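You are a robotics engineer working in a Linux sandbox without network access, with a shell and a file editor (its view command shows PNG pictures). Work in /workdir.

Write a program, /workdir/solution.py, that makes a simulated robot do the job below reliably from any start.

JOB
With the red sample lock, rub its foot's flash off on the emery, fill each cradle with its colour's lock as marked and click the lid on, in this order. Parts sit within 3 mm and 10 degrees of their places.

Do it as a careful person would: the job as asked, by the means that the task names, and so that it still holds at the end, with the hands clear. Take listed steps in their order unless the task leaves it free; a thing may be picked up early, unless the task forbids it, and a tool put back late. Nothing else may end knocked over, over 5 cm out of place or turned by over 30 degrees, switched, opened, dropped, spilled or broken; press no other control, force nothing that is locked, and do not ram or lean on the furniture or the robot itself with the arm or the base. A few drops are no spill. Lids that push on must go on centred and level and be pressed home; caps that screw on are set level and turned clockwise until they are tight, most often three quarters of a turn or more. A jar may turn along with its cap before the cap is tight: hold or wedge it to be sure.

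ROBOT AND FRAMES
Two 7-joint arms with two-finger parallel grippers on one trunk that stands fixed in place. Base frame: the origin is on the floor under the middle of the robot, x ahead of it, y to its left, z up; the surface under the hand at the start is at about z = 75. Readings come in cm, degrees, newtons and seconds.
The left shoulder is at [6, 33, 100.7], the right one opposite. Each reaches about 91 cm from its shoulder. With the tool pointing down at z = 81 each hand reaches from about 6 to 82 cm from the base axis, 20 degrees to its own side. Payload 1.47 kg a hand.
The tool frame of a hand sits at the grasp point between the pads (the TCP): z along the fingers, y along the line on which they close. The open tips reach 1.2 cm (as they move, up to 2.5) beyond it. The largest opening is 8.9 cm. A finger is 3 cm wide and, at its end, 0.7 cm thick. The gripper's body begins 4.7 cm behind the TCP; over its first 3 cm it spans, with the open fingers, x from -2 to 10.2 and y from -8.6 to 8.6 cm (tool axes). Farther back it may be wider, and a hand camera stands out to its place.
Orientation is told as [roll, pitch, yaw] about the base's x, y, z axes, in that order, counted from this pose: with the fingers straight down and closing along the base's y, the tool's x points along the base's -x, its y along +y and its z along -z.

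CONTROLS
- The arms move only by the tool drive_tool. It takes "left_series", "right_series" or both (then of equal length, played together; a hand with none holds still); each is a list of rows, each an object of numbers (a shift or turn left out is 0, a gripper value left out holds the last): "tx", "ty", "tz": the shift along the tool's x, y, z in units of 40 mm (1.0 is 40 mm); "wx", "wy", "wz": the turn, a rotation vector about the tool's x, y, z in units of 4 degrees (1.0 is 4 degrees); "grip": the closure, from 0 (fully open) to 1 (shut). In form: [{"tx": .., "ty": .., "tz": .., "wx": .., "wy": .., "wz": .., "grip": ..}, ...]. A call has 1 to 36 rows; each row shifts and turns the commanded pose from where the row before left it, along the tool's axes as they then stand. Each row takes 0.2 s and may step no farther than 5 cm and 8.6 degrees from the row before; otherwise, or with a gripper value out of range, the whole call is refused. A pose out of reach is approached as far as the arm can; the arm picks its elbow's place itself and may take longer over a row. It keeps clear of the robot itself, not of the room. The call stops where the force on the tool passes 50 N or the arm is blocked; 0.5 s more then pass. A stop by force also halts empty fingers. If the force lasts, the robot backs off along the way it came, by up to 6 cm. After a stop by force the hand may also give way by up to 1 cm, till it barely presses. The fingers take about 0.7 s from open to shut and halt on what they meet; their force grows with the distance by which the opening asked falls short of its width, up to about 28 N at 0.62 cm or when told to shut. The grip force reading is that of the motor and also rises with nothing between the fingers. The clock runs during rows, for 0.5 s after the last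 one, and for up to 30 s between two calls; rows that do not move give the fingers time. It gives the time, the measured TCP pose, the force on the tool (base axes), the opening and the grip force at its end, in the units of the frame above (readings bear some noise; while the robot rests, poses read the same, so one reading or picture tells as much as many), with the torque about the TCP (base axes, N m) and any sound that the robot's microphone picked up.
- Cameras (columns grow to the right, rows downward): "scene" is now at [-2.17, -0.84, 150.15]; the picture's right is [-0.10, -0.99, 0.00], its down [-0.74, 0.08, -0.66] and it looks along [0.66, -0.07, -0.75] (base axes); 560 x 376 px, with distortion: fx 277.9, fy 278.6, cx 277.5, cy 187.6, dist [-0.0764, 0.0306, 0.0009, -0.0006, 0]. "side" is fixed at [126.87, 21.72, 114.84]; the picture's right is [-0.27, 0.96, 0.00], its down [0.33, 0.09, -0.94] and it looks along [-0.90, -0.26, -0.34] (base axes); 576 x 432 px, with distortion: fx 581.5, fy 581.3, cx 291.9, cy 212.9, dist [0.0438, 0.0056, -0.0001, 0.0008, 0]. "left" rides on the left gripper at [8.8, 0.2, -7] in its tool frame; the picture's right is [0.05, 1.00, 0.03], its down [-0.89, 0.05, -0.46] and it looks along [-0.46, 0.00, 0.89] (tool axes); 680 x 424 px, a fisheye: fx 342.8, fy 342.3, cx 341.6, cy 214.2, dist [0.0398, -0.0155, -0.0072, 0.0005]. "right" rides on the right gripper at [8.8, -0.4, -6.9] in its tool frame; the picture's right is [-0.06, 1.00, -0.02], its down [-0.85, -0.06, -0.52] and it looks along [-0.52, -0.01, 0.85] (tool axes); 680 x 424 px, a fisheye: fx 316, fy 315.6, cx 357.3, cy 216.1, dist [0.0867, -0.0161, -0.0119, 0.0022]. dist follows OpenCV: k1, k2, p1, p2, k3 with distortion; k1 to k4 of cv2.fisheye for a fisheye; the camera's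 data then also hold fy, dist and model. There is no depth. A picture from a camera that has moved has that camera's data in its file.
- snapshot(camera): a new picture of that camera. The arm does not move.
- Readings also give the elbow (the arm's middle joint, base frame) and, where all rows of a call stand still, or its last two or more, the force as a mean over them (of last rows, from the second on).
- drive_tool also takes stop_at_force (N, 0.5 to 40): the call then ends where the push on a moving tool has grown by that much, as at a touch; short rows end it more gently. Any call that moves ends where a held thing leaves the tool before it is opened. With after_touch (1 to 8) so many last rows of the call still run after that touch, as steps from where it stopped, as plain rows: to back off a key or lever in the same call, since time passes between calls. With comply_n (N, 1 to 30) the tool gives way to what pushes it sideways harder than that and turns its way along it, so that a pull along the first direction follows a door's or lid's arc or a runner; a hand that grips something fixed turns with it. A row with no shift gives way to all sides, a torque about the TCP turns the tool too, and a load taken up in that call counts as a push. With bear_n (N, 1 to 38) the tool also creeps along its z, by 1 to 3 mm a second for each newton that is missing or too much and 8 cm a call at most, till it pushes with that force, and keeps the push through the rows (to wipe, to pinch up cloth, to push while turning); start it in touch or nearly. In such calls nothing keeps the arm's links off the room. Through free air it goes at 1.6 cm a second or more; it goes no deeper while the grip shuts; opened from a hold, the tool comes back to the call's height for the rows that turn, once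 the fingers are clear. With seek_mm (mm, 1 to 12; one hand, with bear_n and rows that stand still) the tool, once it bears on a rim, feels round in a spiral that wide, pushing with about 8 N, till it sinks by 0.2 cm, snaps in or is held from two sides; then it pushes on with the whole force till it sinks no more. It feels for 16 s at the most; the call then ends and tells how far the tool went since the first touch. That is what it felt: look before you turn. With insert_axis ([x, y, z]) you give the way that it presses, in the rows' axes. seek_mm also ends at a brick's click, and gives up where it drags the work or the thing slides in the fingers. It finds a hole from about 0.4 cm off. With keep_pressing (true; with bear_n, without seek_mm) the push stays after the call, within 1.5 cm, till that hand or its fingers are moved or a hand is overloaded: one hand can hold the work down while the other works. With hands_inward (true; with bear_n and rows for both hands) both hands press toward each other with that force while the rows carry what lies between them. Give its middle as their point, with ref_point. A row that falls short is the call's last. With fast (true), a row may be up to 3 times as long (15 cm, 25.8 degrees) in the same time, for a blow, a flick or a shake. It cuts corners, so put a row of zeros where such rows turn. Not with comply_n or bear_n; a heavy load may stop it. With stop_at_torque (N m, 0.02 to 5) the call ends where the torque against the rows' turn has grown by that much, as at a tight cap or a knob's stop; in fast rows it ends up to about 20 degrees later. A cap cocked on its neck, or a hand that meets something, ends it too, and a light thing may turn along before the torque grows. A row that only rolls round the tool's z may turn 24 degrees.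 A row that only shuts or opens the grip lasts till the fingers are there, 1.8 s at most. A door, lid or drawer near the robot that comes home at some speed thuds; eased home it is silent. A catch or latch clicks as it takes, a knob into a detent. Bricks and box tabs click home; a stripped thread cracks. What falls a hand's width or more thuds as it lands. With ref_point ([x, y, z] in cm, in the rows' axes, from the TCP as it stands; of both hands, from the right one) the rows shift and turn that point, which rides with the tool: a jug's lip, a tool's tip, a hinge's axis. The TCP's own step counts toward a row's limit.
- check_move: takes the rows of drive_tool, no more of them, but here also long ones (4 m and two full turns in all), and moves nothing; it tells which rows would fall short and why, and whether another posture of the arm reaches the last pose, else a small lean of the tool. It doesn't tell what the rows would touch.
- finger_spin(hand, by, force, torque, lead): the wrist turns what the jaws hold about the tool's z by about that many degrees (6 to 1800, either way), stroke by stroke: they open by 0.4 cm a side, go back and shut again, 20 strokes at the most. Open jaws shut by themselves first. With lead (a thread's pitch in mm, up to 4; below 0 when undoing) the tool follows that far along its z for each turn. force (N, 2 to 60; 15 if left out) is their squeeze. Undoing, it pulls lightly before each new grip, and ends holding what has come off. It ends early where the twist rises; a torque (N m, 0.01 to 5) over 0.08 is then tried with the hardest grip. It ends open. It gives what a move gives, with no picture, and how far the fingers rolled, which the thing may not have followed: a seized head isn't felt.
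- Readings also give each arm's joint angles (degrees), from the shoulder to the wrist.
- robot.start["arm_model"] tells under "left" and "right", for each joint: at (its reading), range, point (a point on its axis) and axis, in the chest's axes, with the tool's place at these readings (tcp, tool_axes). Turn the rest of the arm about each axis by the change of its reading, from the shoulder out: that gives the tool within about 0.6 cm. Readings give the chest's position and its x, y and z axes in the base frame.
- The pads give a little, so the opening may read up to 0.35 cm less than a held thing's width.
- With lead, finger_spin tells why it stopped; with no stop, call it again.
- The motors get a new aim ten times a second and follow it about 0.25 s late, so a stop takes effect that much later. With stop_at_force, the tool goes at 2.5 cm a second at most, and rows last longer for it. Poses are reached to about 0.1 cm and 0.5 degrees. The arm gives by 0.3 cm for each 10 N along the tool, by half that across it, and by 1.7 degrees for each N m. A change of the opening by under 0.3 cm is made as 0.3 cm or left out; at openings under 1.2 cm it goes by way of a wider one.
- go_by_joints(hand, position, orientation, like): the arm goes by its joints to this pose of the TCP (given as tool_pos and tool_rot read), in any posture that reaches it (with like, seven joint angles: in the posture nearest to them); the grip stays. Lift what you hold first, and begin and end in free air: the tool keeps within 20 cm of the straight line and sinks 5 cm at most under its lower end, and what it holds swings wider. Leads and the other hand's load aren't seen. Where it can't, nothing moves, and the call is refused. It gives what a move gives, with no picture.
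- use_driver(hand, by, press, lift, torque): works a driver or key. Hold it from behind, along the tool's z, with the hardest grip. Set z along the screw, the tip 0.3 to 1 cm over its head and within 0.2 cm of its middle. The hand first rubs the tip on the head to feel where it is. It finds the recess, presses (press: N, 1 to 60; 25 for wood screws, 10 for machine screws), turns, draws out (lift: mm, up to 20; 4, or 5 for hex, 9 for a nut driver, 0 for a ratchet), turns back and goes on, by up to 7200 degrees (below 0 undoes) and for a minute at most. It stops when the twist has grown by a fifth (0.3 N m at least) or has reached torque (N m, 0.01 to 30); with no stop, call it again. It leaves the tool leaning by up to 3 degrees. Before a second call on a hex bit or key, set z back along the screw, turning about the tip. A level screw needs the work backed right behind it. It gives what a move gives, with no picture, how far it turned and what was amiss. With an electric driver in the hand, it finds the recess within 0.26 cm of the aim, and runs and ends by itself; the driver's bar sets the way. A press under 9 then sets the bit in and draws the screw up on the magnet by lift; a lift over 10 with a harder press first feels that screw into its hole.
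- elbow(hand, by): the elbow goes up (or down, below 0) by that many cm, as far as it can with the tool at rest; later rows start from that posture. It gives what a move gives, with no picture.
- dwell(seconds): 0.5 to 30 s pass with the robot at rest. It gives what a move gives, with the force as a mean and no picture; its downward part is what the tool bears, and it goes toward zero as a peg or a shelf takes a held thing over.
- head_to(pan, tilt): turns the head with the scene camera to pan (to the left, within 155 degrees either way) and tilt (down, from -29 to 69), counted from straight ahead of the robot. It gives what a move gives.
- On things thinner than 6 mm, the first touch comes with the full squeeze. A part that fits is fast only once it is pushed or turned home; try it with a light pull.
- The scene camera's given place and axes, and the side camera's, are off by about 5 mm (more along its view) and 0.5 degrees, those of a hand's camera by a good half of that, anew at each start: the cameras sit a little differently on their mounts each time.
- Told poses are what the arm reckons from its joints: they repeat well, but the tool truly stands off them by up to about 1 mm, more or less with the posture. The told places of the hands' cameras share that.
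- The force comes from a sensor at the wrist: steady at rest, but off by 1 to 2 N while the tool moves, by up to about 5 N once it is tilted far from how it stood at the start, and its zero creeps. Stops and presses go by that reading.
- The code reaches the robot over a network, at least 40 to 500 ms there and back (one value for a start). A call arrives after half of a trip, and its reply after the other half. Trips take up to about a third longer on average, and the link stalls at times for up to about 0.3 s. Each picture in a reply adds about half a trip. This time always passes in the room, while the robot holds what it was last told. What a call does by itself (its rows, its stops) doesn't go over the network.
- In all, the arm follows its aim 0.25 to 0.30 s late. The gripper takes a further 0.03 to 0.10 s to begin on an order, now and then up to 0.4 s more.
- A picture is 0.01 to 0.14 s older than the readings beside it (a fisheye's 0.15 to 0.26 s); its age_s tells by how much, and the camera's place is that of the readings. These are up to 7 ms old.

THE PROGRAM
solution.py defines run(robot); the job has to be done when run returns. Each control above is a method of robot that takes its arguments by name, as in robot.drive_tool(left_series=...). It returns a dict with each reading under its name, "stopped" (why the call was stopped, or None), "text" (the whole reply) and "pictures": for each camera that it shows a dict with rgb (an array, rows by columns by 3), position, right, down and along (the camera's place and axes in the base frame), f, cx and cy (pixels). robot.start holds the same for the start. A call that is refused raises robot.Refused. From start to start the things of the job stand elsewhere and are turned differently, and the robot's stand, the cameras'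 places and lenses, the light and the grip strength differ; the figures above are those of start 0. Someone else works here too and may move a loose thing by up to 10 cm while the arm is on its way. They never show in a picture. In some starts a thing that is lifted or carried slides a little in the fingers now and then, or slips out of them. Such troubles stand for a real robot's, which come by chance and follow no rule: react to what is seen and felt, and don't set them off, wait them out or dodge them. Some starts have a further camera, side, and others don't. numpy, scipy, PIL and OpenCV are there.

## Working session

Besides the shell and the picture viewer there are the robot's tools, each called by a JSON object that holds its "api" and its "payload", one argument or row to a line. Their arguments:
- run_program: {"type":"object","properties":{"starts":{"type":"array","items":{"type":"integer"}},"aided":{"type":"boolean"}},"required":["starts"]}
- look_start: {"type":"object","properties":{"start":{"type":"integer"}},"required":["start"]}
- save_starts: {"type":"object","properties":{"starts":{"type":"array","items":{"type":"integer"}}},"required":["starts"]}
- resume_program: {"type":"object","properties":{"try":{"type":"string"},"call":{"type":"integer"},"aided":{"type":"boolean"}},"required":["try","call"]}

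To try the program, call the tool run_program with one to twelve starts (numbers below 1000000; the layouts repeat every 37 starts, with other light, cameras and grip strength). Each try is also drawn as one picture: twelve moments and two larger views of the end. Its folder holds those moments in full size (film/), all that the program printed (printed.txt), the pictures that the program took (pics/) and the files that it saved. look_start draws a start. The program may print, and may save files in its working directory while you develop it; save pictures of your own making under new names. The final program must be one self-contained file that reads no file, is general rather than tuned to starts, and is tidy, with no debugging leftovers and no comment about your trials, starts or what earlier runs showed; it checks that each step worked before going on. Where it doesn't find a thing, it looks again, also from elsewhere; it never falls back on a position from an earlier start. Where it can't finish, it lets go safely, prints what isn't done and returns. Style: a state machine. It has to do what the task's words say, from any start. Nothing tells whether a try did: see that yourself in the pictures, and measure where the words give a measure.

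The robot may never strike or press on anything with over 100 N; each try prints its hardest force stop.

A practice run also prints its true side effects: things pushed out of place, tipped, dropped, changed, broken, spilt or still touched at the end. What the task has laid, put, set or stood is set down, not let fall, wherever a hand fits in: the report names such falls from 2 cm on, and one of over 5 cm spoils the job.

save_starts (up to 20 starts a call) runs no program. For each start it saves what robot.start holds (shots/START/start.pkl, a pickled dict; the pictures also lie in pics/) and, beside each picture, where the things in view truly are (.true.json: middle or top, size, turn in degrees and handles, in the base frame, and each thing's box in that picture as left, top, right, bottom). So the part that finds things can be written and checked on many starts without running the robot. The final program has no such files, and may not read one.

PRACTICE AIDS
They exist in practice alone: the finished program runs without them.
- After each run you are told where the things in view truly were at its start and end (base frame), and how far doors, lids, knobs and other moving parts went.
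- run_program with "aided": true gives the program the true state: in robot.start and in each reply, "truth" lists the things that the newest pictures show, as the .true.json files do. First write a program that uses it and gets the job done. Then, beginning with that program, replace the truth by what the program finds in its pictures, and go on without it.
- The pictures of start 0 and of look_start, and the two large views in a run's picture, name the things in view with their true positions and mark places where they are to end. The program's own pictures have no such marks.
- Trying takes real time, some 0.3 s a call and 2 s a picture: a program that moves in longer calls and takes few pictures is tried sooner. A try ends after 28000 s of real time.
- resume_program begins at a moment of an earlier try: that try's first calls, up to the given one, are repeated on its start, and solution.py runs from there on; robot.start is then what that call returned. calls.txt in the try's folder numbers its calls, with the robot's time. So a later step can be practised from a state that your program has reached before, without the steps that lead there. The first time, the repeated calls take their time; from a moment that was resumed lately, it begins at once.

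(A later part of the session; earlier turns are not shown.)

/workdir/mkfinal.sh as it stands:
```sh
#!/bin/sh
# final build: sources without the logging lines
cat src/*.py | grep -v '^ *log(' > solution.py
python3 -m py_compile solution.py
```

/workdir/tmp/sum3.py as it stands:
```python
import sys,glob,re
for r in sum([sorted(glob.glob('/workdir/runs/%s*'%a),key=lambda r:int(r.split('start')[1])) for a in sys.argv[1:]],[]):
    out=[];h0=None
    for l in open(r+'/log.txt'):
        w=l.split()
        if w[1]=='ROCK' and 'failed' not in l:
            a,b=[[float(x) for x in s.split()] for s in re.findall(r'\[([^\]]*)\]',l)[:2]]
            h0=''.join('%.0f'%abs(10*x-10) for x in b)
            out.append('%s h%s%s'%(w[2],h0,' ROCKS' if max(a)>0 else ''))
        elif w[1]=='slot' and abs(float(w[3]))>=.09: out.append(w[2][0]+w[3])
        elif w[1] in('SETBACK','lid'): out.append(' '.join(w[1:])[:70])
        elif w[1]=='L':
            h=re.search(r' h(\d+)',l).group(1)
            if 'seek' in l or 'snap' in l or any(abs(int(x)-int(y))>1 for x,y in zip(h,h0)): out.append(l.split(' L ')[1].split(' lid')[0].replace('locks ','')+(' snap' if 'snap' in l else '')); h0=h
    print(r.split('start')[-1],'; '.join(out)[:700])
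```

{"api": "run_program", "payload": {
  "starts": [48,60,74,76,77,78,79,81,97,39,41,54],
  "aided": true
}}

```text
start 48: the program ran to its end; ended at 528 s after 326 calls; force stops 0; side effects: none; picture: runs/047_start48/film.png
truly, at the start (base frame, cm): sample lock middle [71.9, 24.0, 74.6], turned -58.0 degrees; sample lock middle [65.8, 9.9, 74.6], turned -88.0 degrees; sample lock middle [59.6, 1.8, 74.6], turned 155.0 degrees; sample lock middle [73.2, 18.6, 74.6], turned -121.0 degrees; sample lock middle [68.9, 13.5, 74.6], turned -27.0 degrees; case lid middle [55.5, -10.8, 75.4], turned -30.0 degrees; yellow lock button middle [59.1, 0.8, 74.6], slid to -0.0 (shut 0.0, open 0.4); mug middle [57.0, -34.4, 78.7], turned -145.0 degrees; lid middle [64.2, -42.3, 95.0], turned 99.0 degrees; green lock button middle [66.9, 9.9, 74.6], slid to -0.0 (shut 0.0, open 0.4); water bottle middle [64.2, -42.3, 84.7], turned 99.0 degrees; sample plinth middle [73.4, 4.5, 75.0], turned -123.0 degrees; bowl middle [73.1, -32.0, 76.2], turned 39.0 degrees; cord lock button middle [79.5, -9.8, 74.6], slid to -0.0 (shut 0.0, open 0.4); orange lock button middle [69.4, 14.5, 74.6], slid to -0.0 (shut 0.0, open 0.4); cord lock middle [80.7, -9.8, 74.6], turned 1.0 degrees
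truly, at the end (base frame, cm): sample lock middle [74.3, 3.9, 76.0], turned 57.0 degrees; sample lock middle [77.4, 8.8, 76.0], turned 57.0 degrees; sample lock middle [75.8, 6.4, 76.0], turned 58.0 degrees; sample lock middle [72.8, 1.6, 76.0], turned 57.0 degrees; sample lock middle [71.3, -0.8, 76.0], turned 57.0 degrees; case lid middle [73.5, 4.5, 75.7], turned 57.0 degrees; lid middle [64.2, -42.3, 95.0], turned 99.0 degrees; mug middle [57.0, -34.4, 78.7], turned -145.0 degrees; water bottle middle [64.2, -42.3, 84.7], turned 99.0 degrees
truly, parts that move: yellow lock button slides from 0 (shut) to 4 (open) mm: -0 at the start, -0 to -0 on the way, -0 at the end; green lock button slides from 0 (shut) to 4 (open) mm: -0 at the start, -0 to -0 on the way, -0 at the end; cord lock button slides from 0 (shut) to 4 (open) mm: -0 at the start, -0 to -0 on the way, -0 at the end; orange lock button slides from 0 (shut) to 4 (open) mm: -0 at the start, -0 to -0 on the way, -0 at the end; purple lock button slides from 0 (shut) to 4 (open) mm: -0 at the start, -0 to -0 on the way, -0 at the end; red lock button slides from 0 (shut) to 4 (open) mm: -0 at the start, -0 to -0 on the way, -0 at the end

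start 60: the program ran to its end; ended at 682 s after 371 calls; force stops 0; side effects: none; picture: runs/047_start60/film.png
truly, at the start (base frame, cm): sample lock middle [72.5, 23.4, 74.8], turned -46.0 degrees; sample lock middle [57.4, -3.0, 74.8], turned -92.0 degrees; sample lock middle [59.6, 12.5, 74.8], turned 160.0 degrees; sample lock middle [74.2, 15.4, 74.8], turned -132.0 degrees; sample lock middle [64.1, 9.8, 74.8], turned -16.0 degrees; case lid middle [55.2, -15.0, 75.6], turned -71.0 degrees; mug middle [50.1, -32.6, 78.9], turned -175.0 degrees; green lock button middle [58.5, -3.0, 74.8], slid to -0.0 (shut 0.0, open 0.4); lid middle [61.7, -44.6, 95.2], turned 67.0 degrees; yellow lock button middle [59.2, 11.5, 74.8], slid to -0.0 (shut 0.0, open 0.4); bowl middle [65.8, -33.8, 76.6], turned 18.0 degrees; orange lock button middle [64.4, 10.9, 74.8], slid to -0.0 (shut 0.0, open 0.4); water bottle middle [61.7, -44.6, 84.9], turned 67.0 degrees; sample plinth middle [72.2, 3.5, 75.2], turned -109.0 degrees
truly, at the end (base frame, cm): sample lock middle [73.1, 3.2, 76.2], turned 70.0 degrees; sample lock middle [74.9, 8.5, 76.2], turned 70.0 degrees; sample lock middle [74.0, 5.9, 76.2], turned 72.0 degrees; sample lock middle [72.2, 0.5, 76.2], turned 72.0 degrees; sample lock middle [71.3, -1.9, 76.2], turned 71.0 degrees; case lid middle [72.2, 3.6, 75.9], turned -109.0 degrees; lid middle [61.7, -44.6, 95.2], turned 67.0 degrees; mug middle [50.1, -32.6, 78.9], turned -175.0 degrees; water bottle middle [61.7, -44.6, 84.9], turned 67.0 degrees
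truly, parts that move: green lock button slides from 0 (shut) to 4 (open) mm: -0 at the start, -0 to -0 on the way, -0 at the end; yellow lock button slides from 0 (shut) to 4 (open) mm: -0 at the start, -0 to -0 on the way, -0 at the end; orange lock button slides from 0 (shut) to 4 (open) mm: -0 at the start, -0 to -0 on the way, -0 at the end; purple lock button slides from 0 (shut) to 4 (open) mm: -0 at the start, -0 to -0 on the way, -0 at the end; cord lock button slides from 0 (shut) to 4 (open) mm: -0 at the start, -0 to -0 on the way, -0 at the end; red lock button slides from 0 (shut) to 4 (open) mm: -0 at the start, -0 to -0 on the way, -0 at the end

start 74: the program ran to its end; ended at 939 s after 498 calls; force stops 0; side effects: none; picture: runs/047_start74/film.png
truly, at the start (base frame, cm): sample lock middle [72.7, 15.4, 75.5], turned -62.0 degrees; sample lock middle [63.9, -7.4, 75.5], turned -120.0 degrees; sample lock middle [67.3, 3.6, 75.5], turned -180.0 degrees; sample lock middle [70.9, 7.5, 75.5], turned -125.0 degrees; sample lock middle [61.3, 1.8, 75.5], turned -38.0 degrees; case lid middle [53.4, -16.0, 76.3], turned -88.0 degrees; green lock button middle [64.9, -8.0, 75.5], slid to -0.0 (shut 0.0, open 0.4); mug middle [55.4, -37.9, 79.7], turned -157.0 degrees; orange lock button middle [62.0, 2.7, 75.5], slid to -0.0 (shut 0.0, open 0.4); lid middle [64.7, -48.6, 96.0], turned 83.0 degrees; yellow lock button middle [67.3, 2.4, 75.5], slid to -0.0 (shut 0.0, open 0.4); red lock button middle [73.7, 15.9, 75.5], slid to -0.0 (shut 0.0, open 0.4); purple lock button middle [71.8, 6.9, 75.5], slid to -0.0 (shut 0.0, open 0.4)
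truly, at the end (base frame, cm): sample lock middle [76.5, -2.9, 76.9], turned 55.0 degrees; sample lock middle [79.7, 1.8, 76.9], turned 56.0 degrees; sample lock middle [78.1, -0.5, 76.9], turned 55.0 degrees; sample lock middle [74.9, -5.2, 76.9], turned 56.0 degrees; sample lock middle [73.4, -7.5, 76.9], turned 55.0 degrees; case lid middle [75.8, -2.4, 76.6], turned 55.0 degrees; lid middle [64.7, -48.6, 96.0], turned 83.0 degrees; mug middle [55.4, -37.9, 79.7], turned -157.0 degrees; water bottle middle [64.7, -48.6, 85.6], turned 83.0 degrees
truly, parts that move: green lock button slides from 0 (shut) to 4 (open) mm: -0 at the start, -0 to -0 on the way, -0 at the end; orange lock button slides from 0 (shut) to 4 (open) mm: -0 at the start, -0 to -0 on the way, -0 at the end; yellow lock button slides from 0 (shut) to 4 (open) mm: -0 at the start, -0 to -0 on the way, -0 at the end; red lock button slides from 0 (shut) to 4 (open) mm: -0 at the start, -0 to -0 on the way, -0 at the end; purple lock button slides from 0 (shut) to 4 (open) mm: -0 at the start, -0 to -0 on the way, -0 at the end; cord lock button slides from 0 (shut) to 4 (open) mm: -0 at the start, -0 to -0 on the way, -0 at the end

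start 76: the program ran to its end; ended at 638 s after 382 calls; force stops 0; side effects: none; picture: runs/047_start76/film.png
truly, at the start (base frame, cm): sample lock middle [67.7, 13.3, 76.4], turned -82.0 degrees; sample lock middle [65.3, 1.2, 76.4], turned -104.0 degrees; sample lock middle [55.1, -4.9, 76.4], turned 147.0 degrees; sample lock middle [73.7, 9.4, 76.4], turned -127.0 degrees; sample lock middle [69.1, 8.6, 76.4], turned -53.0 degrees; case lid middle [59.0, -22.1, 77.2], turned 104.0 degrees; yellow lock button middle [54.5, -5.9, 76.4], slid to -0.0 (shut 0.0, open 0.4); mug middle [48.5, -40.0, 80.6], turned 175.0 degrees; green lock button middle [66.4, 0.9, 76.4], slid to -0.0 (shut 0.0, open 0.4); sample plinth middle [73.5, -3.5, 76.8], turned -162.0 degrees; red lock button middle [68.8, 13.5, 76.4], slid to -0.0 (shut 0.0, open 0.4); lid middle [58.9, -50.8, 96.9], turned 50.0 degrees; orange lock button middle [70.0, 9.3, 76.4], slid to -0.0 (shut 0.0, open 0.4); bowl middle [68.1, -38.0, 78.1], turned 46.0 degrees; cord lock button middle [77.9, -18.0, 76.4], slid to -0.0 (shut 0.0, open 0.4); cord lock middle [79.0, -18.1, 76.4], turned -5.0 degrees
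truly, at the end (base frame, cm): sample lock middle [73.9, -4.4, 77.8], turned 18.0 degrees; sample lock middle [79.2, -2.7, 77.8], turned 18.0 degrees; sample lock middle [76.6, -3.6, 77.8], turned 18.0 degrees; sample lock middle [71.1, -5.3, 77.8], turned 18.0 degrees; sample lock middle [68.4, -6.1, 77.8], turned 17.0 degrees; case lid middle [73.5, -3.5, 77.5], turned -162.0 degrees; lid middle [58.9, -50.8, 96.9], turned 50.0 degrees; mug middle [48.5, -40.0, 80.6], turned 175.0 degrees; water bottle middle [58.9, -50.8, 86.5], turned 50.0 degrees
truly, parts that move: yellow lock button slides from 0 (shut) to 4 (open) mm: -0 at the start, -0 to -0 on the way, -0 at the end; green lock button slides from 0 (shut) to 4 (open) mm: -0 at the start, -0 to -0 on the way, -0 at the end; red lock button slides from 0 (shut) to 4 (open) mm: -0 at the start, -0 to -0 on the way, -0 at the end; orange lock button slides from 0 (shut) to 4 (open) mm: -0 at the start, -0 to -0 on the way, -0 at the end; cord lock button slides from 0 (shut) to 4 (open) mm: -0 at the start, -0 to -0 on the way, -0 at the end; purple lock button slides from 0 (shut) to 4 (open) mm: -0 at the start, -0 to -0 on the way, -0 at the end

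start 77: the program ran to its end; ended at 596 s after 332 calls; force stops 0; side effects: none; picture: runs/047_start77/film.png
truly, at the start (base frame, cm): sample lock middle [68.2, 13.1, 75.4], turned -61.0 degrees; sample lock middle [58.0, -1.5, 75.4], turned -149.0 degrees; sample lock middle [50.9, 2.6, 75.4], turned -178.0 degrees; sample lock middle [52.8, 5.6, 75.4], turned 177.0 degrees; sample lock middle [56.2, 9.3, 75.4], turned -50.0 degrees; case lid middle [44.1, -15.0, 76.2], turned -16.0 degrees; yellow lock button middle [50.9, 1.5, 75.4], slid to -0.0 (shut 0.0, open 0.4); green lock button middle [58.6, -2.5, 75.4], slid to -0.0 (shut 0.0, open 0.4); purple lock button middle [52.8, 4.5, 75.4], slid to -0.0 (shut 0.0, open 0.4); sample plinth middle [65.9, -1.4, 75.8], turned -110.0 degrees; orange lock button middle [57.1, 10.0, 75.4], slid to -0.0 (shut 0.0, open 0.4); mug middle [49.2, -39.2, 79.5], turned 152.0 degrees; cord lock button middle [73.3, -15.0, 75.4], slid to -0.0 (shut 0.0, open 0.4); cord lock middle [74.5, -14.9, 75.4], turned 1.0 degrees; bowl middle [64.8, -37.0, 77.0], turned 21.0 degrees; blocked cord lock middle [77.1, -12.7, 75.4], turned 110.0 degrees
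truly, at the end (base frame, cm): sample lock middle [66.9, -1.7, 76.9], turned 69.0 degrees; sample lock middle [68.7, 3.5, 76.9], turned 69.0 degrees; sample lock middle [67.8, 0.9, 76.9], turned 69.0 degrees; sample lock middle [65.8, -4.2, 76.8], turned 70.0 degrees; sample lock middle [64.9, -6.8, 76.9], turned 70.0 degrees; case lid middle [66.0, -1.4, 76.6], turned -110.0 degrees; lid middle [59.5, -48.4, 95.9], turned 70.0 degrees; mug middle [49.2, -39.2, 79.5], turned 152.0 degrees; water bottle middle [59.5, -48.4, 85.5], turned 70.0 degrees
truly, parts that move: yellow lock button slides from 0 (shut) to 4 (open) mm: -0 at the start, -0 to -0 on the way, -0 at the end; green lock button slides from 0 (shut) to 4 (open) mm: -0 at the start, -0 to -0 on the way, -0 at the end; purple lock button slides from 0 (shut) to 4 (open) mm: -0 at the start, -0 to -0 on the way, -0 at the end; orange lock button slides from 0 (shut) to 4 (open) mm: -0 at the start, -0 to -0 on the way, -0 at the end; cord lock button slides from 0 (shut) to 4 (open) mm: -0 at the start, -0 to -0 on the way, -0 at the end; red lock button slides from 0 (shut) to 4 (open) mm: -0 at the start, -0 to -0 on the way, -0 at the end

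start 78: the program ran to its end; ended at 582 s after 308 calls; force stops 0; side effects: none; picture: runs/047_start78/film.png
truly, at the start (base frame, cm): sample lock middle [54.3, 45.6, 76.4], turned -55.0 degrees; sample lock middle [43.7, 29.5, 76.4], turned -79.0 degrees; sample lock middle [46.1, 18.5, 76.4], turned -160.0 degrees; sample lock middle [48.8, 47.2, 76.4], turned -139.0 degrees; sample lock middle [44.3, 36.6, 76.4], turned -24.0 degrees; case lid middle [52.7, 9.4, 77.2], turned 102.0 degrees; emery pad middle [50.7, 55.6, 76.5], turned -127.0 degrees; purple lock button middle [49.5, 46.4, 76.4], slid to -0.0 (shut 0.0, open 0.4); yellow lock button middle [46.4, 17.4, 76.4], slid to -0.0 (shut 0.0, open 0.4); orange lock button middle [44.7, 37.7, 76.4], slid to -0.0 (shut 0.0, open 0.4); red lock button middle [55.2, 46.2, 76.4], slid to -0.0 (shut 0.0, open 0.4); green lock button middle [44.8, 29.7, 76.4], slid to -0.0 (shut 0.0, open 0.4); sample plinth middle [55.5, 34.3, 76.8], turned -42.0 degrees; mug middle [64.9, -8.8, 80.5], turned -139.0 degrees; lid middle [77.8, -9.5, 96.8], turned 91.0 degrees
truly, at the end (base frame, cm): sample lock middle [56.2, 35.0, 77.8], turned 138.0 degrees; sample lock middle [52.0, 38.7, 77.8], turned 138.0 degrees; sample lock middle [54.0, 36.8, 77.8], turned 138.0 degrees; sample lock middle [58.3, 33.1, 77.8], turned 138.0 degrees; sample lock middle [60.3, 31.3, 77.8], turned 138.0 degrees; case lid middle [55.6, 34.3, 77.5], turned -42.0 degrees; green lock button middle [51.2, 37.8, 77.8], slid to -0.0 (shut 0.0, open 0.4); emery pad middle [50.7, 55.6, 76.5], turned -127.0 degrees; yellow lock button middle [53.3, 36.0, 77.8], slid to -0.0 (shut 0.0, open 0.4); red lock button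 middle [55.4, 34.2, 77.8], slid to -0.0 (shut 0.0, open 0.4); sample plinth middle [55.6, 34.3, 76.8], turned -42.0 degrees; purple lock button middle [57.6, 32.3, 77.8], slid to -0.0 (shut 0.0, open 0.4); orange lock button middle [59.6, 30.4, 77.8], slid to -0.0 (shut 0.0, open 0.4)
truly, parts that move: purple lock button slides from 0 (shut) to 4 (open) mm: -0 at the start, -0 to -0 on the way, -0 at the end; yellow lock button slides from 0 (shut) to 4 (open) mm: -0 at the start, -0 to -0 on the way, -0 at the end; orange lock button slides from 0 (shut) to 4 (open) mm: -0 at the start, -0 to -0 on the way, -0 at the end; red lock button slides from 0 (shut) to 4 (open) mm: -0 at the start, -0 to -0 on the way, -0 at the end; green lock button slides from 0 (shut) to 4 (open) mm: -0 at the start, -0 to -0 on the way, -0 at the end; cord lock button slides from 0 (shut) to 4 (open) mm: -0 at the start, -0 to -0 on the way, -0 at the end

start 79: the program ran to its end; ended at 674 s after 293 calls; force stops 0; side effects: none; picture: runs/047_start79/film.png
truly, at the start (base frame, cm): sample lock middle [34.5, 53.5, 75.3], turned -42.0 degrees; sample lock middle [34.5, 38.2, 75.3], turned -73.0 degrees; sample lock middle [42.6, 25.3, 75.3], turned -154.0 degrees; sample lock middle [40.0, 47.0, 75.3], turned -122.0 degrees; sample lock middle [36.6, 48.1, 75.3], turned -26.0 degrees; case lid middle [46.6, 14.9, 76.1], turned -56.0 degrees; orange lock button middle [37.1, 49.1, 75.3], slid to -0.0 (shut 0.0, open 0.4); red lock button middle [35.3, 54.4, 75.3], slid to -0.0 (shut 0.0, open 0.4); purple lock button middle [40.9, 46.4, 75.3], slid to -0.0 (shut 0.0, open 0.4); emery pad middle [46.3, 54.7, 75.4], turned -97.0 degrees;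 green lock button middle [35.6, 38.5, 75.3], slid to -0.0 (shut 0.0, open 0.4); sample plinth middle [46.9, 40.1, 75.7], turned -94.0 degrees; springless cord lock middle [59.8, 47.0, 75.3], turned 64.0 degrees; cord lock button middle [60.3, 48.1, 75.3], slid to -0.0 (shut 0.0, open 0.4); lid middle [69.6, -2.2, 95.7], turned 97.0 degrees; cord lock button middle [61.6, 43.5, 75.3], slid to -0.0 (shut 0.0, open 0.4)
truly, at the end (base frame, cm): sample lock middle [47.9, 40.1, 76.7], turned 87.0 degrees; sample lock middle [48.3, 45.6, 76.7], turned 88.0 degrees; sample lock middle [48.1, 42.9, 76.7], turned 85.0 degrees; sample lock middle [47.7, 37.2, 76.7], turned 86.0 degrees; sample lock middle [47.5, 34.5, 76.7], turned 86.0 degrees; case lid middle [47.0, 40.1, 76.4], turned 86.0 degrees; yellow lock button middle [47.0, 43.0, 76.7], slid to -0.0 (shut 0.0, open 0.4); green lock button middle [47.2, 45.7, 76.7], slid to -0.0 (shut 0.0, open 0.4); red lock button middle [46.8, 40.2, 76.7], slid to -0.0 (shut 0.0, open 0.4); purple lock button middle [46.6, 37.3, 76.7], slid to -0.0 (shut 0.0, open 0.4); orange lock button middle [46.4, 34.6, 76.7], slid to -0.0 (shut 0.0, open 0.4); sample plinth middle [47.0, 40.1, 75.7], turned -94.0 degrees; emery pad middle [46.3, 54.7, 75.4], turned -97.0 degrees; springless cord lock middle [59.8, 47.0, 75.3], turned 64.0 degrees; cord lock button middle [60.3, 48.1, 75.3], slid to -0.0 (shut 0.0, open 0.4); cord lock button middle [61.6, 43.5, 75.3], slid to -0.0 (shut 0.0, open 0.4)
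truly, parts that move: orange lock button slides from 0 (shut) to 4 (open) mm: -0 at the start, -0 to -0 on the way, -0 at the end; red lock button slides from 0 (shut) to 4 (open) mm: -0 at the start, -0 to -0 on the way, -0 at the end; purple lock button slides from 0 (shut) to 4 (open) mm: -0 at the start, -0 to -0 on the way, -0 at the end; green lock button slides from 0 (shut) to 4 (open) mm: -0 at the start, -0 to -0 on the way, -0 at the end; cord lock button slides from 0 (shut) to 4 (open) mm: -0 at the start, -0 to -0 on the way, -0 at the end; yellow lock button slides from 0 (shut) to 4 (open) mm: -0 at the start, -0 to -0 on the way, -0 at the end

start 81: the program ran to its end; ended at 584 s after 341 calls; force stops 0; side effects: none; picture: runs/047_start81/film.png
truly, at the start (base frame, cm): sample lock middle [41.1, 55.3, 76.0], turned -2.0 degrees; sample lock middle [41.6, 29.7, 76.0], turned -57.0 degrees; sample lock middle [49.3, 25.0, 76.0], turned -155.0 degrees; sample lock middle [40.1, 50.9, 76.0], turned -117.0 degrees; sample lock middle [36.2, 33.7, 76.0], turned -14.0 degrees; case lid middle [44.4, 10.8, 76.8], turned -63.0 degrees; purple lock button middle [41.1, 50.4, 76.0], slid to -0.0 (shut 0.0, open 0.4); red lock button middle [41.2, 56.4, 76.0], slid to -0.0 (shut 0.0, open 0.4); sample plinth middle [49.2, 38.4, 76.4], turned -134.0 degrees; emery pad middle [51.3, 55.8, 76.1], turned -133.0 degrees; orange lock button middle [36.5, 34.8, 76.0], slid to -0.0 (shut 0.0, open 0.4); mug middle [63.5, -0.8, 79.9], turned -72.0 degrees; green lock button middle [42.5, 30.4, 76.0], slid to -0.0 (shut 0.0, open 0.4); springless cord lock middle [62.2, 45.5, 76.0], turned 66.0 degrees; lid middle [77.0, -4.4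, 96.4], turned 126.0 degrees; cord lock button middle [64.1, 42.0, 76.0], slid to -0.0 (shut 0.0, open 0.4)
truly, at the end (base frame, cm): sample lock middle [50.0, 37.8, 77.4], turned 46.0 degrees; sample lock middle [53.8, 41.8, 77.4], turned 47.0 degrees; sample lock middle [52.0, 39.8, 77.4], turned 47.0 degrees; sample lock middle [48.0, 35.7, 77.4], turned 46.0 degrees; sample lock middle [46.2, 33.7, 77.4], turned 46.0 degrees; case lid middle [49.3, 38.4, 77.1], turned 46.0 degrees; orange lock button middle [45.3, 34.5, 77.4], slid to -0.0 (shut 0.0, open 0.4); purple lock button middle [47.2, 36.5, 77.4], slid to -0.0 (shut 0.0, open 0.4); red lock button middle [49.2, 38.6, 77.4], slid to -0.0 (shut 0.0, open 0.4); yellow lock button middle [51.1, 40.6, 77.4], slid to -0.0 (shut 0.0, open 0.4); sample plinth middle [49.3, 38.4, 76.4], turned -134.0 degrees; green lock button middle [53.0, 42.6, 77.4], slid to -0.0 (shut 0.0, open 0.4); emery pad middle [51.3, 55.8, 76.1], turned -133.0 degrees; springless cord lock middle [62.2, 45.5, 76.0], turned 66.0 degrees
truly, parts that move: purple lock button slides from 0 (shut) to 4 (open) mm: -0 at the start, -0 to -0 on the way, -0 at the end; red lock button slides from 0 (shut) to 4 (open) mm: -0 at the start, -0 to -0 on the way, -0 at the end; orange lock button slides from 0 (shut) to 4 (open) mm: -0 at the start, -0 to -0 on the way, -0 at the end; green lock button slides from 0 (shut) to 4 (open) mm: -0 at the start, -0 to -0 on the way, -0 at the end; cord lock button slides from 0 (shut) to 4 (open) mm: -0 at the start, -0 to -0 on the way, -0 at the end; yellow lock button slides from 0 (shut) to 4 (open) mm: -0 at the start, -0 to -0 on the way, -0 at the end
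cover: the left hand fell short: stopped in row 13 (left hand): the held thing left the tool; the commanded pose is now the measured one

start 97: the program ran to its end; ended at 555 s after 353 calls; force stops 0; side effects: none; picture: runs/047_start97/film.png
truly, at the start (base frame, cm): sample lock middle [72.5, 23.4, 74.8], turned -46.0 degrees; sample lock middle [57.4, -3.0, 74.8], turned -92.0 degrees; sample lock middle [59.6, 12.5, 74.8], turned 160.0 degrees; sample lock middle [74.2, 15.4, 74.8], turned -132.0 degrees; sample lock middle [64.1, 9.8, 74.8], turned -16.0 degrees; case lid middle [55.2, -15.0, 75.6], turned -71.0 degrees; yellow lock button middle [59.2, 11.5, 74.8], slid to -0.0 (shut 0.0, open 0.4); orange lock button middle [64.4, 10.9, 74.8], slid to -0.0 (shut 0.0, open 0.4); red lock button middle [73.3, 24.2, 74.8], slid to -0.0 (shut 0.0, open 0.4); mug middle [50.1, -32.6, 78.9], turned -175.0 degrees; purple lock button middle [75.0, 14.6, 74.8], slid to -0.0 (shut 0.0, open 0.4); green lock button middle [58.5, -3.0, 74.8], slid to -0.0 (shut 0.0, open 0.4); lid middle [61.7, -44.6, 95.2], turned 67.0 degrees; sample plinth middle [72.2, 3.5, 75.2], turned -109.0 degrees
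truly, at the end (base frame, cm): sample lock middle [73.1, 3.2, 76.2], turned 70.0 degrees; sample lock middle [75.0, 8.4, 76.2], turned 71.0 degrees; sample lock middle [74.0, 5.8, 76.2], turned 70.0 degrees; sample lock middle [72.2, 0.5, 76.2], turned 70.0 degrees; sample lock middle [71.2, -2.2, 76.2], turned 70.0 degrees; case lid middle [72.2, 3.5, 75.9], turned 71.0 degrees; lid middle [61.7, -44.6, 95.2], turned 67.0 degrees; mug middle [50.1, -32.6, 78.9], turned -175.0 degrees; water bottle middle [61.7, -44.6, 84.9], turned 67.0 degrees
truly, parts that move: yellow lock button slides from 0 (shut) to 4 (open) mm: -0 at the start, -0 to -0 on the way, -0 at the end; orange lock button slides from 0 (shut) to 4 (open) mm: -0 at the start, -0 to -0 on the way, -0 at the end; red lock button slides from 0 (shut) to 4 (open) mm: -0 at the start, -0 to -0 on the way, -0 at the end; purple lock button slides from 0 (shut) to 4 (open) mm: -0 at the start, -0 to -0 on the way, -0 at the end; green lock button slides from 0 (shut) to 4 (open) mm: -0 at the start, -0 to -0 on the way, -0 at the end; cord lock button slides from 0 (shut) to 4 (open) mm: -0 at the start, -0 to -0 on the way, -0 at the end

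start 39: the program ran to its end; ended at 904 s after 562 calls; force stops 0; side effects: none; picture: runs/047_start39/film.png
truly, at the start (base frame, cm): sample lock middle [67.7, 13.3, 76.4], turned -82.0 degrees; sample lock middle [65.3, 1.2, 76.4], turned -104.0 degrees; sample lock middle [55.1, -4.9, 76.4], turned 147.0 degrees; sample lock middle [73.7, 9.4, 76.4], turned -127.0 degrees; sample lock middle [69.1, 8.6, 76.4], turned -53.0 degrees; case lid middle [59.0, -22.1, 77.2], turned 104.0 degrees; yellow lock button middle [54.5, -5.9, 76.4], slid to -0.0 (shut 0.0, open 0.4); mug middle [48.5, -40.0, 80.6], turned 175.0 degrees; green lock button middle [66.4, 0.9, 76.4], slid to -0.0 (shut 0.0, open 0.4); lid middle [58.9, -50.8, 96.9], turned 50.0 degrees; sample plinth middle [73.5, -3.5, 76.8], turned -162.0 degrees; red lock button middle [68.8, 13.5, 76.4], slid to -0.0 (shut 0.0, open 0.4); bowl middle [68.1, -38.0, 78.1], turned 46.0 degrees; water bottle middle [58.9, -50.8, 86.5], turned 50.0 degrees; cord lock button middle [77.9, -18.0, 76.4], slid to -0.0 (shut 0.0, open 0.4); orange lock button middle [70.0, 9.3, 76.4], slid to -0.0 (shut 0.0, open 0.4)
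truly, at the end (base frame, cm): sample lock middle [73.7, -4.4, 77.8], turned 18.0 degrees; sample lock middle [79.1, -2.8, 77.8], turned 18.0 degrees; sample lock middle [76.3, -3.7, 77.8], turned 18.0 degrees; sample lock middle [71.1, -5.4, 77.8], turned 18.0 degrees; sample lock middle [68.4, -6.2, 77.8], turned 17.0 degrees; case lid middle [73.4, -3.7, 77.5], turned 18.0 degrees; lid middle [58.9, -50.8, 96.9], turned 50.0 degrees; mug middle [48.5, -40.0, 80.6], turned 175.0 degrees; water bottle middle [58.9, -50.8, 86.5], turned 50.0 degrees
truly, parts that move: yellow lock button slides from 0 (shut) to 4 (open) mm: -0 at the start, -0 to -0 on the way, -0 at the end; green lock button slides from 0 (shut) to 4 (open) mm: -0 at the start, -0 to -0 on the way, -0 at the end; red lock button slides from 0 (shut) to 4 (open) mm: -0 at the start, -0 to -0 on the way, -0 at the end; cord lock button slides from 0 (shut) to 4 (open) mm: -0 at the start, -0 to -0 on the way, -0 at the end; orange lock button slides from 0 (shut) to 4 (open) mm: -0 at the start, -0 to -0 on the way, -0 at the end; purple lock button slides from 0 (shut) to 4 (open) mm: -0 at the start, -0 to -0 on the way, -0 at the end
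cover: the lid has turned in the fingers
recover: the left hand fell short: stopped in row 8 (left hand): the held thing left the tool; the commanded pose is now the measured one
cover: the lid is no longer where it was
cover: something is under the lid

start 41: the program ran to its end; ended at 616 s after 374 calls; force stops 0; side effects: none; picture: runs/047_start41/film.png
truly, at the start (base frame, cm): sample lock middle [54.3, 45.6, 76.4], turned -55.0 degrees; sample lock middle [43.7, 29.5, 76.4], turned -79.0 degrees; sample lock middle [46.1, 18.5, 76.4], turned -160.0 degrees; sample lock middle [48.8, 47.2, 76.4], turned -139.0 degrees; sample lock middle [44.3, 36.6, 76.4], turned -24.0 degrees; case lid middle [52.7, 9.4, 77.2], turned 102.0 degrees; purple lock button middle [49.5, 46.4, 76.4], slid to -0.0 (shut 0.0, open 0.4); orange lock button middle [44.7, 37.7, 76.4], slid to -0.0 (shut 0.0, open 0.4); emery pad middle [50.7, 55.6, 76.5], turned -127.0 degrees; red lock button middle [55.2, 46.2, 76.4], slid to -0.0 (shut 0.0, open 0.4); green lock button middle [44.8, 29.7, 76.4], slid to -0.0 (shut 0.0, open 0.4); sample plinth middle [55.5, 34.3, 76.8], turned -42.0 degrees; yellow lock button middle [46.4, 17.4, 76.4], slid to -0.0 (shut 0.0, open 0.4); springless cord lock middle [68.6, 40.8, 76.4], turned 63.0 degrees; blocked cord lock middle [71.1, 36.3, 76.4], turned -139.0 degrees; half-headed cord lock middle [75.2, 43.0, 76.4], turned 68.0 degrees
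truly, at the end (base frame, cm): sample lock middle [56.1, 34.8, 77.8], turned 138.0 degrees; sample lock middle [52.0, 38.6, 77.8], turned 138.0 degrees; sample lock middle [54.1, 36.8, 77.8], turned 138.0 degrees; sample lock middle [58.2, 33.0, 77.8], turned 138.0 degrees; sample lock middle [60.2, 31.2, 77.8], turned 138.0 degrees; case lid middle [55.5, 34.2, 77.5], turned -42.0 degrees; green lock button middle [51.2, 37.8, 77.8], slid to -0.0 (shut 0.0, open 0.4); emery pad middle [50.7, 55.6, 76.5], turned -127.0 degrees; yellow lock button middle [53.3, 35.9, 77.8], slid to -0.0 (shut 0.0, open 0.4); red lock button middle [55.4, 34.0, 77.8], slid to -0.0 (shut 0.0, open 0.4); sample plinth middle [55.5, 34.2, 76.8], turned -42.0 degrees; purple lock button middle [57.5, 32.1, 77.8], slid to -0.0 (shut 0.0, open 0.4); orange lock button middle [59.5, 30.3, 77.8], slid to -0.0 (shut 0.0, open 0.4)
truly, parts that move: purple lock button slides from 0 (shut) to 4 (open) mm: -0 at the start, -0 to -0 on the way, -0 at the end; orange lock button slides from 0 (shut) to 4 (open) mm: -0 at the start, -0 to -0 on the way, -0 at the end; red lock button slides from 0 (shut) to 4 (open) mm: -0 at the start, -0 to -0 on the way, -0 at the end; green lock button slides from 0 (shut) to 4 (open) mm: -0 at the start, -0 to -0 on the way, -0 at the end; yellow lock button slides from 0 (shut) to 4 (open) mm: -0 at the start, -0 to -0 on the way, -0 at the end; cord lock button slides from 0 (shut) to 4 (open) mm: -0 at the start, -0 to -0 on the way, -0 at the end

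start 54: the program ran to its end; ended at 539 s after 327 calls; force stops 0; side effects: none; picture: runs/047_start54/film.png
truly, at the start (base frame, cm): sample lock middle [37.3, 58.3, 74.7], turned -30.0 degrees; sample lock middle [45.3, 31.1, 74.7], turned -77.0 degrees; sample lock middle [32.9, 34.3, 74.7], turned 178.0 degrees; sample lock middle [39.2, 52.0, 74.7], turned -121.0 degrees; sample lock middle [51.3, 32.1, 74.7], turned 43.0 degrees; case lid middle [55.0, 19.4, 75.5], turned -103.0 degrees; purple lock button middle [40.2, 51.4, 74.7], slid to -0.0 (shut 0.0, open 0.4); red lock button middle [37.9, 59.3, 74.7], slid to -0.0 (shut 0.0, open 0.4); mug middle [59.1, 3.1, 78.6], turned -104.0 degrees; lid middle [72.1, 1.1, 95.2], turned 106.0 degrees; sample plinth middle [47.9, 44.1, 75.1], turned -48.0 degrees; emery pad middle [53.4, 60.6, 74.9], turned -99.0 degrees; yellow lock button middle [32.9, 33.2, 74.7], slid to -0.0 (shut 0.0, open 0.4); green lock button middle [46.4, 31.4, 74.7], slid to -0.0 (shut 0.0, open 0.4); springless cord lock middle [61.0, 51.4, 74.7], turned 63.0 degrees; orange lock button middle [50.6, 32.9, 74.7], slid to -0.0 (shut 0.0, open 0.4)
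truly, at the end (base frame, cm): sample lock middle [48.7, 44.7, 76.1], turned 132.0 degrees; sample lock middle [45.0, 48.9, 76.1], turned 132.0 degrees; sample lock middle [46.8, 46.8, 76.1], turned 132.0 degrees; sample lock middle [50.5, 42.7, 76.1], turned 132.0 degrees; sample lock middle [52.5, 40.7, 76.1], turned 132.0 degrees; case lid middle [47.9, 44.2, 75.8], turned 132.0 degrees; green lock button middle [44.1, 48.1, 76.1], slid to -0.0 (shut 0.0, open 0.4); yellow lock button middle [46.0, 46.0, 76.1], slid to -0.0 (shut 0.0, open 0.4); red lock button middle [47.8, 44.0, 76.1], slid to -0.0 (shut 0.0, open 0.4); purple lock button middle [49.7, 42.0, 76.1], slid to -0.0 (shut 0.0, open 0.4); sample plinth middle [47.9, 44.2, 75.1], turned -48.0 degrees; orange lock button middle [51.6, 39.9, 76.1], slid to -0.0 (shut 0.0, open 0.4); emery pad middle [53.4, 60.6, 74.9], turned -99.0 degrees
truly, parts that move: purple lock button slides from 0 (shut) to 4 (open) mm: -0 at the start, -0 to -0 on the way, -0 at the end; red lock button slides from 0 (shut) to 4 (open) mm: -0 at the start, -0 to 0.2 on the way, -0 at the end; yellow lock button slides from 0 (shut) to 4 (open) mm: -0 at the start, -0 to -0 on the way, -0 at the end; green lock button slides from 0 (shut) to 4 (open) mm: -0 at the start, -0 to -0 on the way, -0 at the end; orange lock button slides from 0 (shut) to 4 (open) mm: -0 at the start, -0 to -0 on the way, -0 at the end; cord lock button slides from 0 (shut) to 4 (open) mm: -0 at the start, -0 to -0 on the way, -0 at the end
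```

```bash
cd /workdir && ./mkfinal.sh; python3 tmp/sum3.py 047
```

```text
39 filled@277 h14141; p0.16; g0.20; steady@335 h10101; SETBACK cover the lid has turned in the fingers; SETBACK recover the left hand fell short: stopped in row 8 (left hand); steady@377 h10101; SETBACK cover the lid is no longer where it was; steady@412 h10101; lid 0.99 0 0 [-0.03 0.02] -0.24; SETBACK cover something is under the lid; steady@456 h11111; lid 0.40 0 0 [0.13 -0.01] -0.08; lid 0.40 0 1 [0.02 0.10] 0.02; [] h22422 [-0.16 0.92]; lid 0.67 1 0 [0.16 0.01] 0.02; [stop2.5] h11111 [-0.09 0.94]; lid 0.37 0 -1 [0.06 -0.10] 0.04; lid 0.41 -1 0 [-0.06 -0.03] 0.06; lid 0.77 1 1 [0.11 0.05] -0.06; lid 0.82 1 -1 [0.18 -0.08] 0.16; lid 0.42 -1 -1 [-0.06 -0.13] 0.16; [bear24 comp2] h11211 [-0.02 
41 filled@210 h11133; o0.16; p-0.14; steady@268 h11111; lid 0.50 0 0 [-0.00 -0.01] 0.09; lid 0.53 0 1 [-0.01 0.05] 0.09; lid 0.63 1 0 [0.11 0.03] 0.09; lid 0.48 0 -1 [-0.02 -0.07] 0.09; lid 0.43 -1 0 [-0.11 0.01] 0.09; lid 0.64 1 1 [0.22 0.11] -0.11; lid 0.51 1 -1 [0.05 -0.09] 0.19; lid 0.15 -1 -1 [-0.10 -0.17] -0.31; [bear24 comp2] h11111 [0.08 0.71] snap; end@369 h11111
48 filled@226 h11001; steady@271 h11000; lid 0.17 0 0 [0.13 0.08] 0.17; [bear24 comp2] h00000 [-0.07 1.05] snap; end@321 h01100
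54 filled@223 h11212; steady@265 h10111; lid 0.39 0 0 [0.01 -0.01] 0.04; lid 0.52 0 1 [-0.04 0.15] 0.04; lid 0.04 1 0 [0.07 0.01] 0.04; [bear24 comp2] h11111 [0.04 1.07] snap; end@322 h11111
60 filled@254 h24022; g-0.18; steady@306 h01002; lid 0.36 0 0 [-0.12 0.01] 0.05; [stop2.5] h22212 [0.01 0.77]; lid 0.08 0 1 [-0.08 0.20] 0.09; [bear24 comp2] h11102 [-0.01 0.83] snap; end@366 h22202
74 filled@308 h11114; o-0.16; steady@360 h10111; lid 0.35 0 0 [0.13 0.06] 0.38; lid 0.31 0 1 [0.05 0.17] -0.02; [] h20411 [0.09 0.85]; lid 0.30 1 0 [0.12 -0.03] 0.04; lid 0.29 0 -1 [0.01 -0.13] 0.04; [stop5] h12411 [-0.09 0.87]; lid 0.32 -1 0 [-0.10 -0.07] 0.16; [stop2.5] h32412 [0.08 1.01]; lid 0.32 1 1 [0.13 0.06] 0.18; lid 0.64 1 -1 [0.10 -0.11] -0.16; lid 0.76 -1 -1 [-0.16 -0.15] -0.06; lid 0.77 -1 1 [-0.15 0.10] -0.06; lid 0.78 0 0 [0.00 0.03] 0.22; [bear4 seek3] h54040 [-0.12 0.70]; [bear24 comp2] h54141 [-0.18 0.68] snap; end@493 h54141
76 filled@297 h12111; steady@339 h10111; lid 0.12 0 0 [0.11 -0.00] -0.06; [bear24 comp2] h11111 [-0.04 1.03] snap; end@377 h11111
77 filled@219 h12153; o0.16; p0.16; steady@278 h11111; lid 0.42 0 0 [-0.04 -0.02] -0.20; lid 0.11 0 1 [0.04 0.05] 0.30; [bear16 comp2] h11111 [0.01 0.88] snap; end@327 h11111
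78 filled@217 h11221; steady@260 h11111; lid 0.09 0 0 [0.03 0.02] 0.25; [bear24 comp2] h11111 [0.02 0.95] snap; end@303 h11111
79 filled@206 h20200; steady@248 h01000; lid 0.09 0 0 [0.00 -0.00] 0.01; [bear16 comp2] h00000 [-0.00 0.95] snap; end@288 h00000
81 filled@208 h30001; r0.10; steady@259 h01000; SETBACK cover the left hand fell short: stopped in row 13 (left hand):; steady@296 h01000; lid 0.11 0 0 [0.06 -0.00] 0.03; [bear24 comp2] h11111 [-0.04 1.06] snap; end@336 h00000
97 filled@253 h22000 ROCKS; steady@298 h01000; lid 0.21 0 0 [0.02 -0.02] -0.13; [bear24 comp2] h10111 [-0.04 0.98] snap; end@348 h00000
```

```bash
cd /workdir; grep -c "log(" solution.py; python3 tmp/sum3.py 047_start39 | cut -c500-; for s in 74 39; do echo "== $s"; awk '/ROCK steady/{f=1} f' runs/047_start$s/log.txt | grep -E "inhand| lid |seek|stop2.5|route|second|SETBACK|ROCK|MOVED|fallen" | grep -v "L \[\]" | grep -v stop5 | cut -c1-150 | head -70; done
```

```text
2
 0.94]; lid 0.37 0 -1 [0.06 -0.10] 0.04; lid 0.41 -1 0 [-0.06 -0.03] 0.06; lid 0.77 1 1 [0.11 0.05] -0.06; lid 0.82 1 -1 [0.18 -0.08] 0.16; lid 0.42 -1 -1 [-0.06 -0.13] 0.16; [bear24 comp2] h11211 [-0.02 
== 74
#50 ROCK steady@360 [0.00 0.00 0.00 0.00 0.00] roll [1.10 1.00 1.10 1.10 1.10] [53.40 -16.00]
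#51 block lid [53.40 -15.70 74.96 92.00] 0.91
#51 fit lid [53.37 -15.97 74.96 91.57] 0.86
#51 route lid right 15 None
#54 second lid [-0.07 -0.06 0.00 -0.11] 0.90
#55 inhand [-0.02 0.02 -0.20] -0.09 0.68
#55 L [stop2.5] h11111 locks [0.04 1.00] lid [0.05 0.08 1.90] F [0 0 1] 
#55 lid 0.35 0 0 [0.13 0.06] 0.38
#55 L [stop2.5] h11111 locks [-0.02 1.09] lid [-0.01 0.17 1.90] F [0 0 0] 
#55 lid 0.31 0 1 [0.05 0.17] -0.02
#55 L [stop2.5] h20411 locks [0.10 0.91] lid [0.11 0.00 1.80] F [0 0 0] 
#55 lid 0.30 1 0 [0.12 -0.03] 0.04
#55 L [stop2.5] h11411 locks [-0.01 0.80] lid [-0.06 -0.11 1.80] F [-1 0 1] 
#55 lid 0.29 0 -1 [0.01 -0.13] 0.04
#55 L [stop2.5] h11511 locks [-0.16 0.89] lid [-0.11 -0.03 1.90] F [0 0 1] 
#55 lid 0.32 -1 0 [-0.10 -0.07] 0.16
#55 L [stop2.5] h32412 locks [0.08 1.01] lid [0.05 0.08 1.90] F [0 0 1] 
#55 lid 0.32 1 1 [0.13 0.06] 0.18
#55 L [stop2.5] h42312 locks [0.11 0.79] lid [0.08 -0.14 2.20] F [-1 0 1] 
#55 lid 0.64 1 -1 [0.10 -0.11] -0.16
#55 L [stop2.5] h42312 locks [0.11 0.79] lid [-0.14 -0.17 2.30] F [0 0 1] 
#55 lid 0.76 -1 -1 [-0.16 -0.15] -0.06
#55 L [stop2.5] h42312 locks [0.11 0.79] lid [-0.23 0.13 2.30] F [0 0 1] 
#55 lid 0.77 -1 1 [-0.15 0.10] -0.06
#55 L [stop2.5] h42312 locks [0.11 0.79] lid [-0.03 0.03 2.30] F [0 0 1] 
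#55 lid 0.78 0 0 [0.00 0.03] 0.22
#55 L [bear4 seek3] h54040 locks [-0.12 0.70] lid [-0.08 -0.25 1.80] F [-1 -1 5] 
#55 seek [-0.00 -0.19 0.28]
#55 L [stop2.5] h54040 locks [-0.14 0.66] lid [-0.08 -0.25 1.80] F [0 0 1] 
#55 L [bear10 comp2] h54040 locks [-0.16 0.69] lid [-0.14 -0.17 1.80] F [-3 -1 10] 
#55 L [bear16 comp2] h54040 locks [-0.18 0.68] lid [-0.14 -0.17 1.80] F [-2 -1 15] 
#55 L [bear24 comp2] h54141 locks [-0.18 0.68] lid [-0.14 -0.17 1.70] F [-2 0 24] snap
#55 ROCK end@493 [0.00 0.00 0.00 0.00 0.00] roll [1.50 1.40 1.10 1.40 1.10] [75.80 -2.40]
== 39
#45 ROCK steady@335 [0.00 0.00 0.00 0.00 0.00] roll [1.10 1.00 1.10 1.00 1.10] [59.00 -22.10]
#46 block lid [58.86 -22.36 75.92 104.00] 0.94
#46 fit lid [58.93 -22.29 75.92 104.25] 0.84
#46 route lid left 60 None
#47 second lid [0.01 0.23 0.00 -0.03] 0.64
#48 SETBACK cover the lid has turned in the fingers
#48 SETBACK recover the left hand fell short: stopped in row 8 (left hand): the held thing left the tool; the commanded pose is now the measured one
#52 fallen [62.72 -19.47 75.92 48.00] 0.96
#52 fallen -0.00 [0.00 0.00 0.00]
#53 ROCK steady@377 [0.00 0.00 0.00 0.00 0.00] roll [1.10 1.00 1.10 1.00 1.10] [62.80 -20.00]
#54 block lid [62.72 -19.92 75.92 48.00] 0.90
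#54 fit lid [62.82 -20.07 75.92 48.77] 0.79
#54 route lid right 45 None
#57 MOVED lid [62.80 -20.00 77.20 49.00 0.00] [57.30 -17.90 77.20 53.00 0.00]
#57 second lid [0.16 0.18 0.00 3.58] 0.01
#57 SETBACK cover the lid is no longer where it was
#58 block lid [57.54 -17.71 75.92 56.00] 0.48
#59 block lid [57.43 -18.03 75.92 56.00] 0.51
#60 block lid [57.42 -18.33 75.92 48.00] 0.77
#61 block lid [57.34 -18.22 75.92 52.00] 0.89
#61 fit lid [57.22 -17.97 75.92 52.73] 0.87
#62 ROCK steady@412 [0.00 0.00 0.00 0.00 0.00] roll [1.10 1.00 1.10 1.00 1.10] [57.30 -17.90]
#63 block lid [57.11 -17.86 75.92 52.00] 0.89
#63 fit lid [57.22 -17.94 75.92 52.93] 0.85
#63 route lid right 45 None
#64 second lid [0.05 -0.02 0.00 -0.08] 0.91
#65 inhand [0.00 -0.00 -1.20] 0.09 0.40
#65 L [stop2.5] h11111 locks [-0.09 0.86] lid [-0.05 0.00 2.20] F [0 0 -1] 
#65 lid 0.99 0 0 [-0.03 0.02] -0.24
#65 SETBACK cover something is under the lid
#66 block lid [57.35 -17.51 75.92 52.00] 0.72
#66 fit lid [57.34 -17.79 75.92 52.99] 0.80
#67 ROCK steady@456 [0.00 0.00 0.00 0.00 0.00] roll [1.10 1.10 1.10 1.10 1.10] [57.40 -17.70]
#68 block lid [57.15 -17.98 75.92 56.00] 0.91
#68 fit lid [57.35 -17.86 75.92 52.91] 0.83
#68 route lid right 45 None
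#69 second lid [-0.03 0.06 0.00 -0.13] 0.91
#70 inhand [-0.01 -0.00 0.00] 0.20 0.52
#70 L [stop2.5] h11111 locks [-0.14 0.91] lid [-0.11 -0.04 1.88] F [0 0 0] 
#70 lid 0.40 0 0 [0.13 -0.01] -0.08
#70 L [stop2.5] h11111 locks [-0.10 0.79] lid [-0.05 -0.17 1.88] F [0 0 0] 
#70 lid 0.40 0 1 [0.02 0.10] 0.02
#70 L [stop2.5] h22422 locks [-0.18 0.92] lid [-0.21 -0.01 2.08] F [0 -1 -1] 
#70 lid 0.67 1 0 [0.16 0.01] 0.02
#70 L [stop2.5] h11111 locks [-0.09 0.94] lid [-0.08 0.05 1.88] F [0 0 0] 
#70 lid 0.37 0 -1 [0.06 -0.10] 0.04
#70 L [stop2.5] h11211 locks [0.01 0.94] lid [0.01 0.02 1.88] F [0 -1 0] 
#70 lid 0.41 -1 0 [-0.06 -0.03] 0.06
#70 L [stop2.5] h11211 locks [0.00 0.91] lid [-0.14 -0.14 2.28] F [0 -2 0] 
#70 lid 0.77 1 1 [0.11 0.05] -0.06
#70 L [stop2.5] h11211 locks [-0.01 0.89] lid [-0.18 0.08 2.28] F [0 0 0] 
#70 lid 0.82 1 -1 [0.18 -0.08] 0.16
#70 L [stop2.5] h11211 locks [0.02 0.96] lid [0.04 0.12 1.88] F [0 0 0] 
#70 lid 0.42 -1 -1 [-0.06 -0.13] 0.16
#70 L [stop2.5] h11211 locks [0.02 0.96] lid [0.04 0.12 1.78] F [0 0 0] 
#70 L [bear10 comp2] h11211 locks [0.02 0.96] lid [0.04 0.12 1.78] F [-1 -1 10] 
#70 L [bear16 comp2] h11211 locks [0.00 0.97] lid [0.04 0.12 1.78] F [0 0 15] 
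#70 L [bear24 comp2] h11211 locks [-0.02 0.98] lid [0.04 0.12 1.68] F [0 0 23] snap
#70 ROCK end@557 [0.00 0.00 0.00 0.00 0.00] roll [1.10 1.10 1.20 1.10 1.10] [73.40 -3.70]
```

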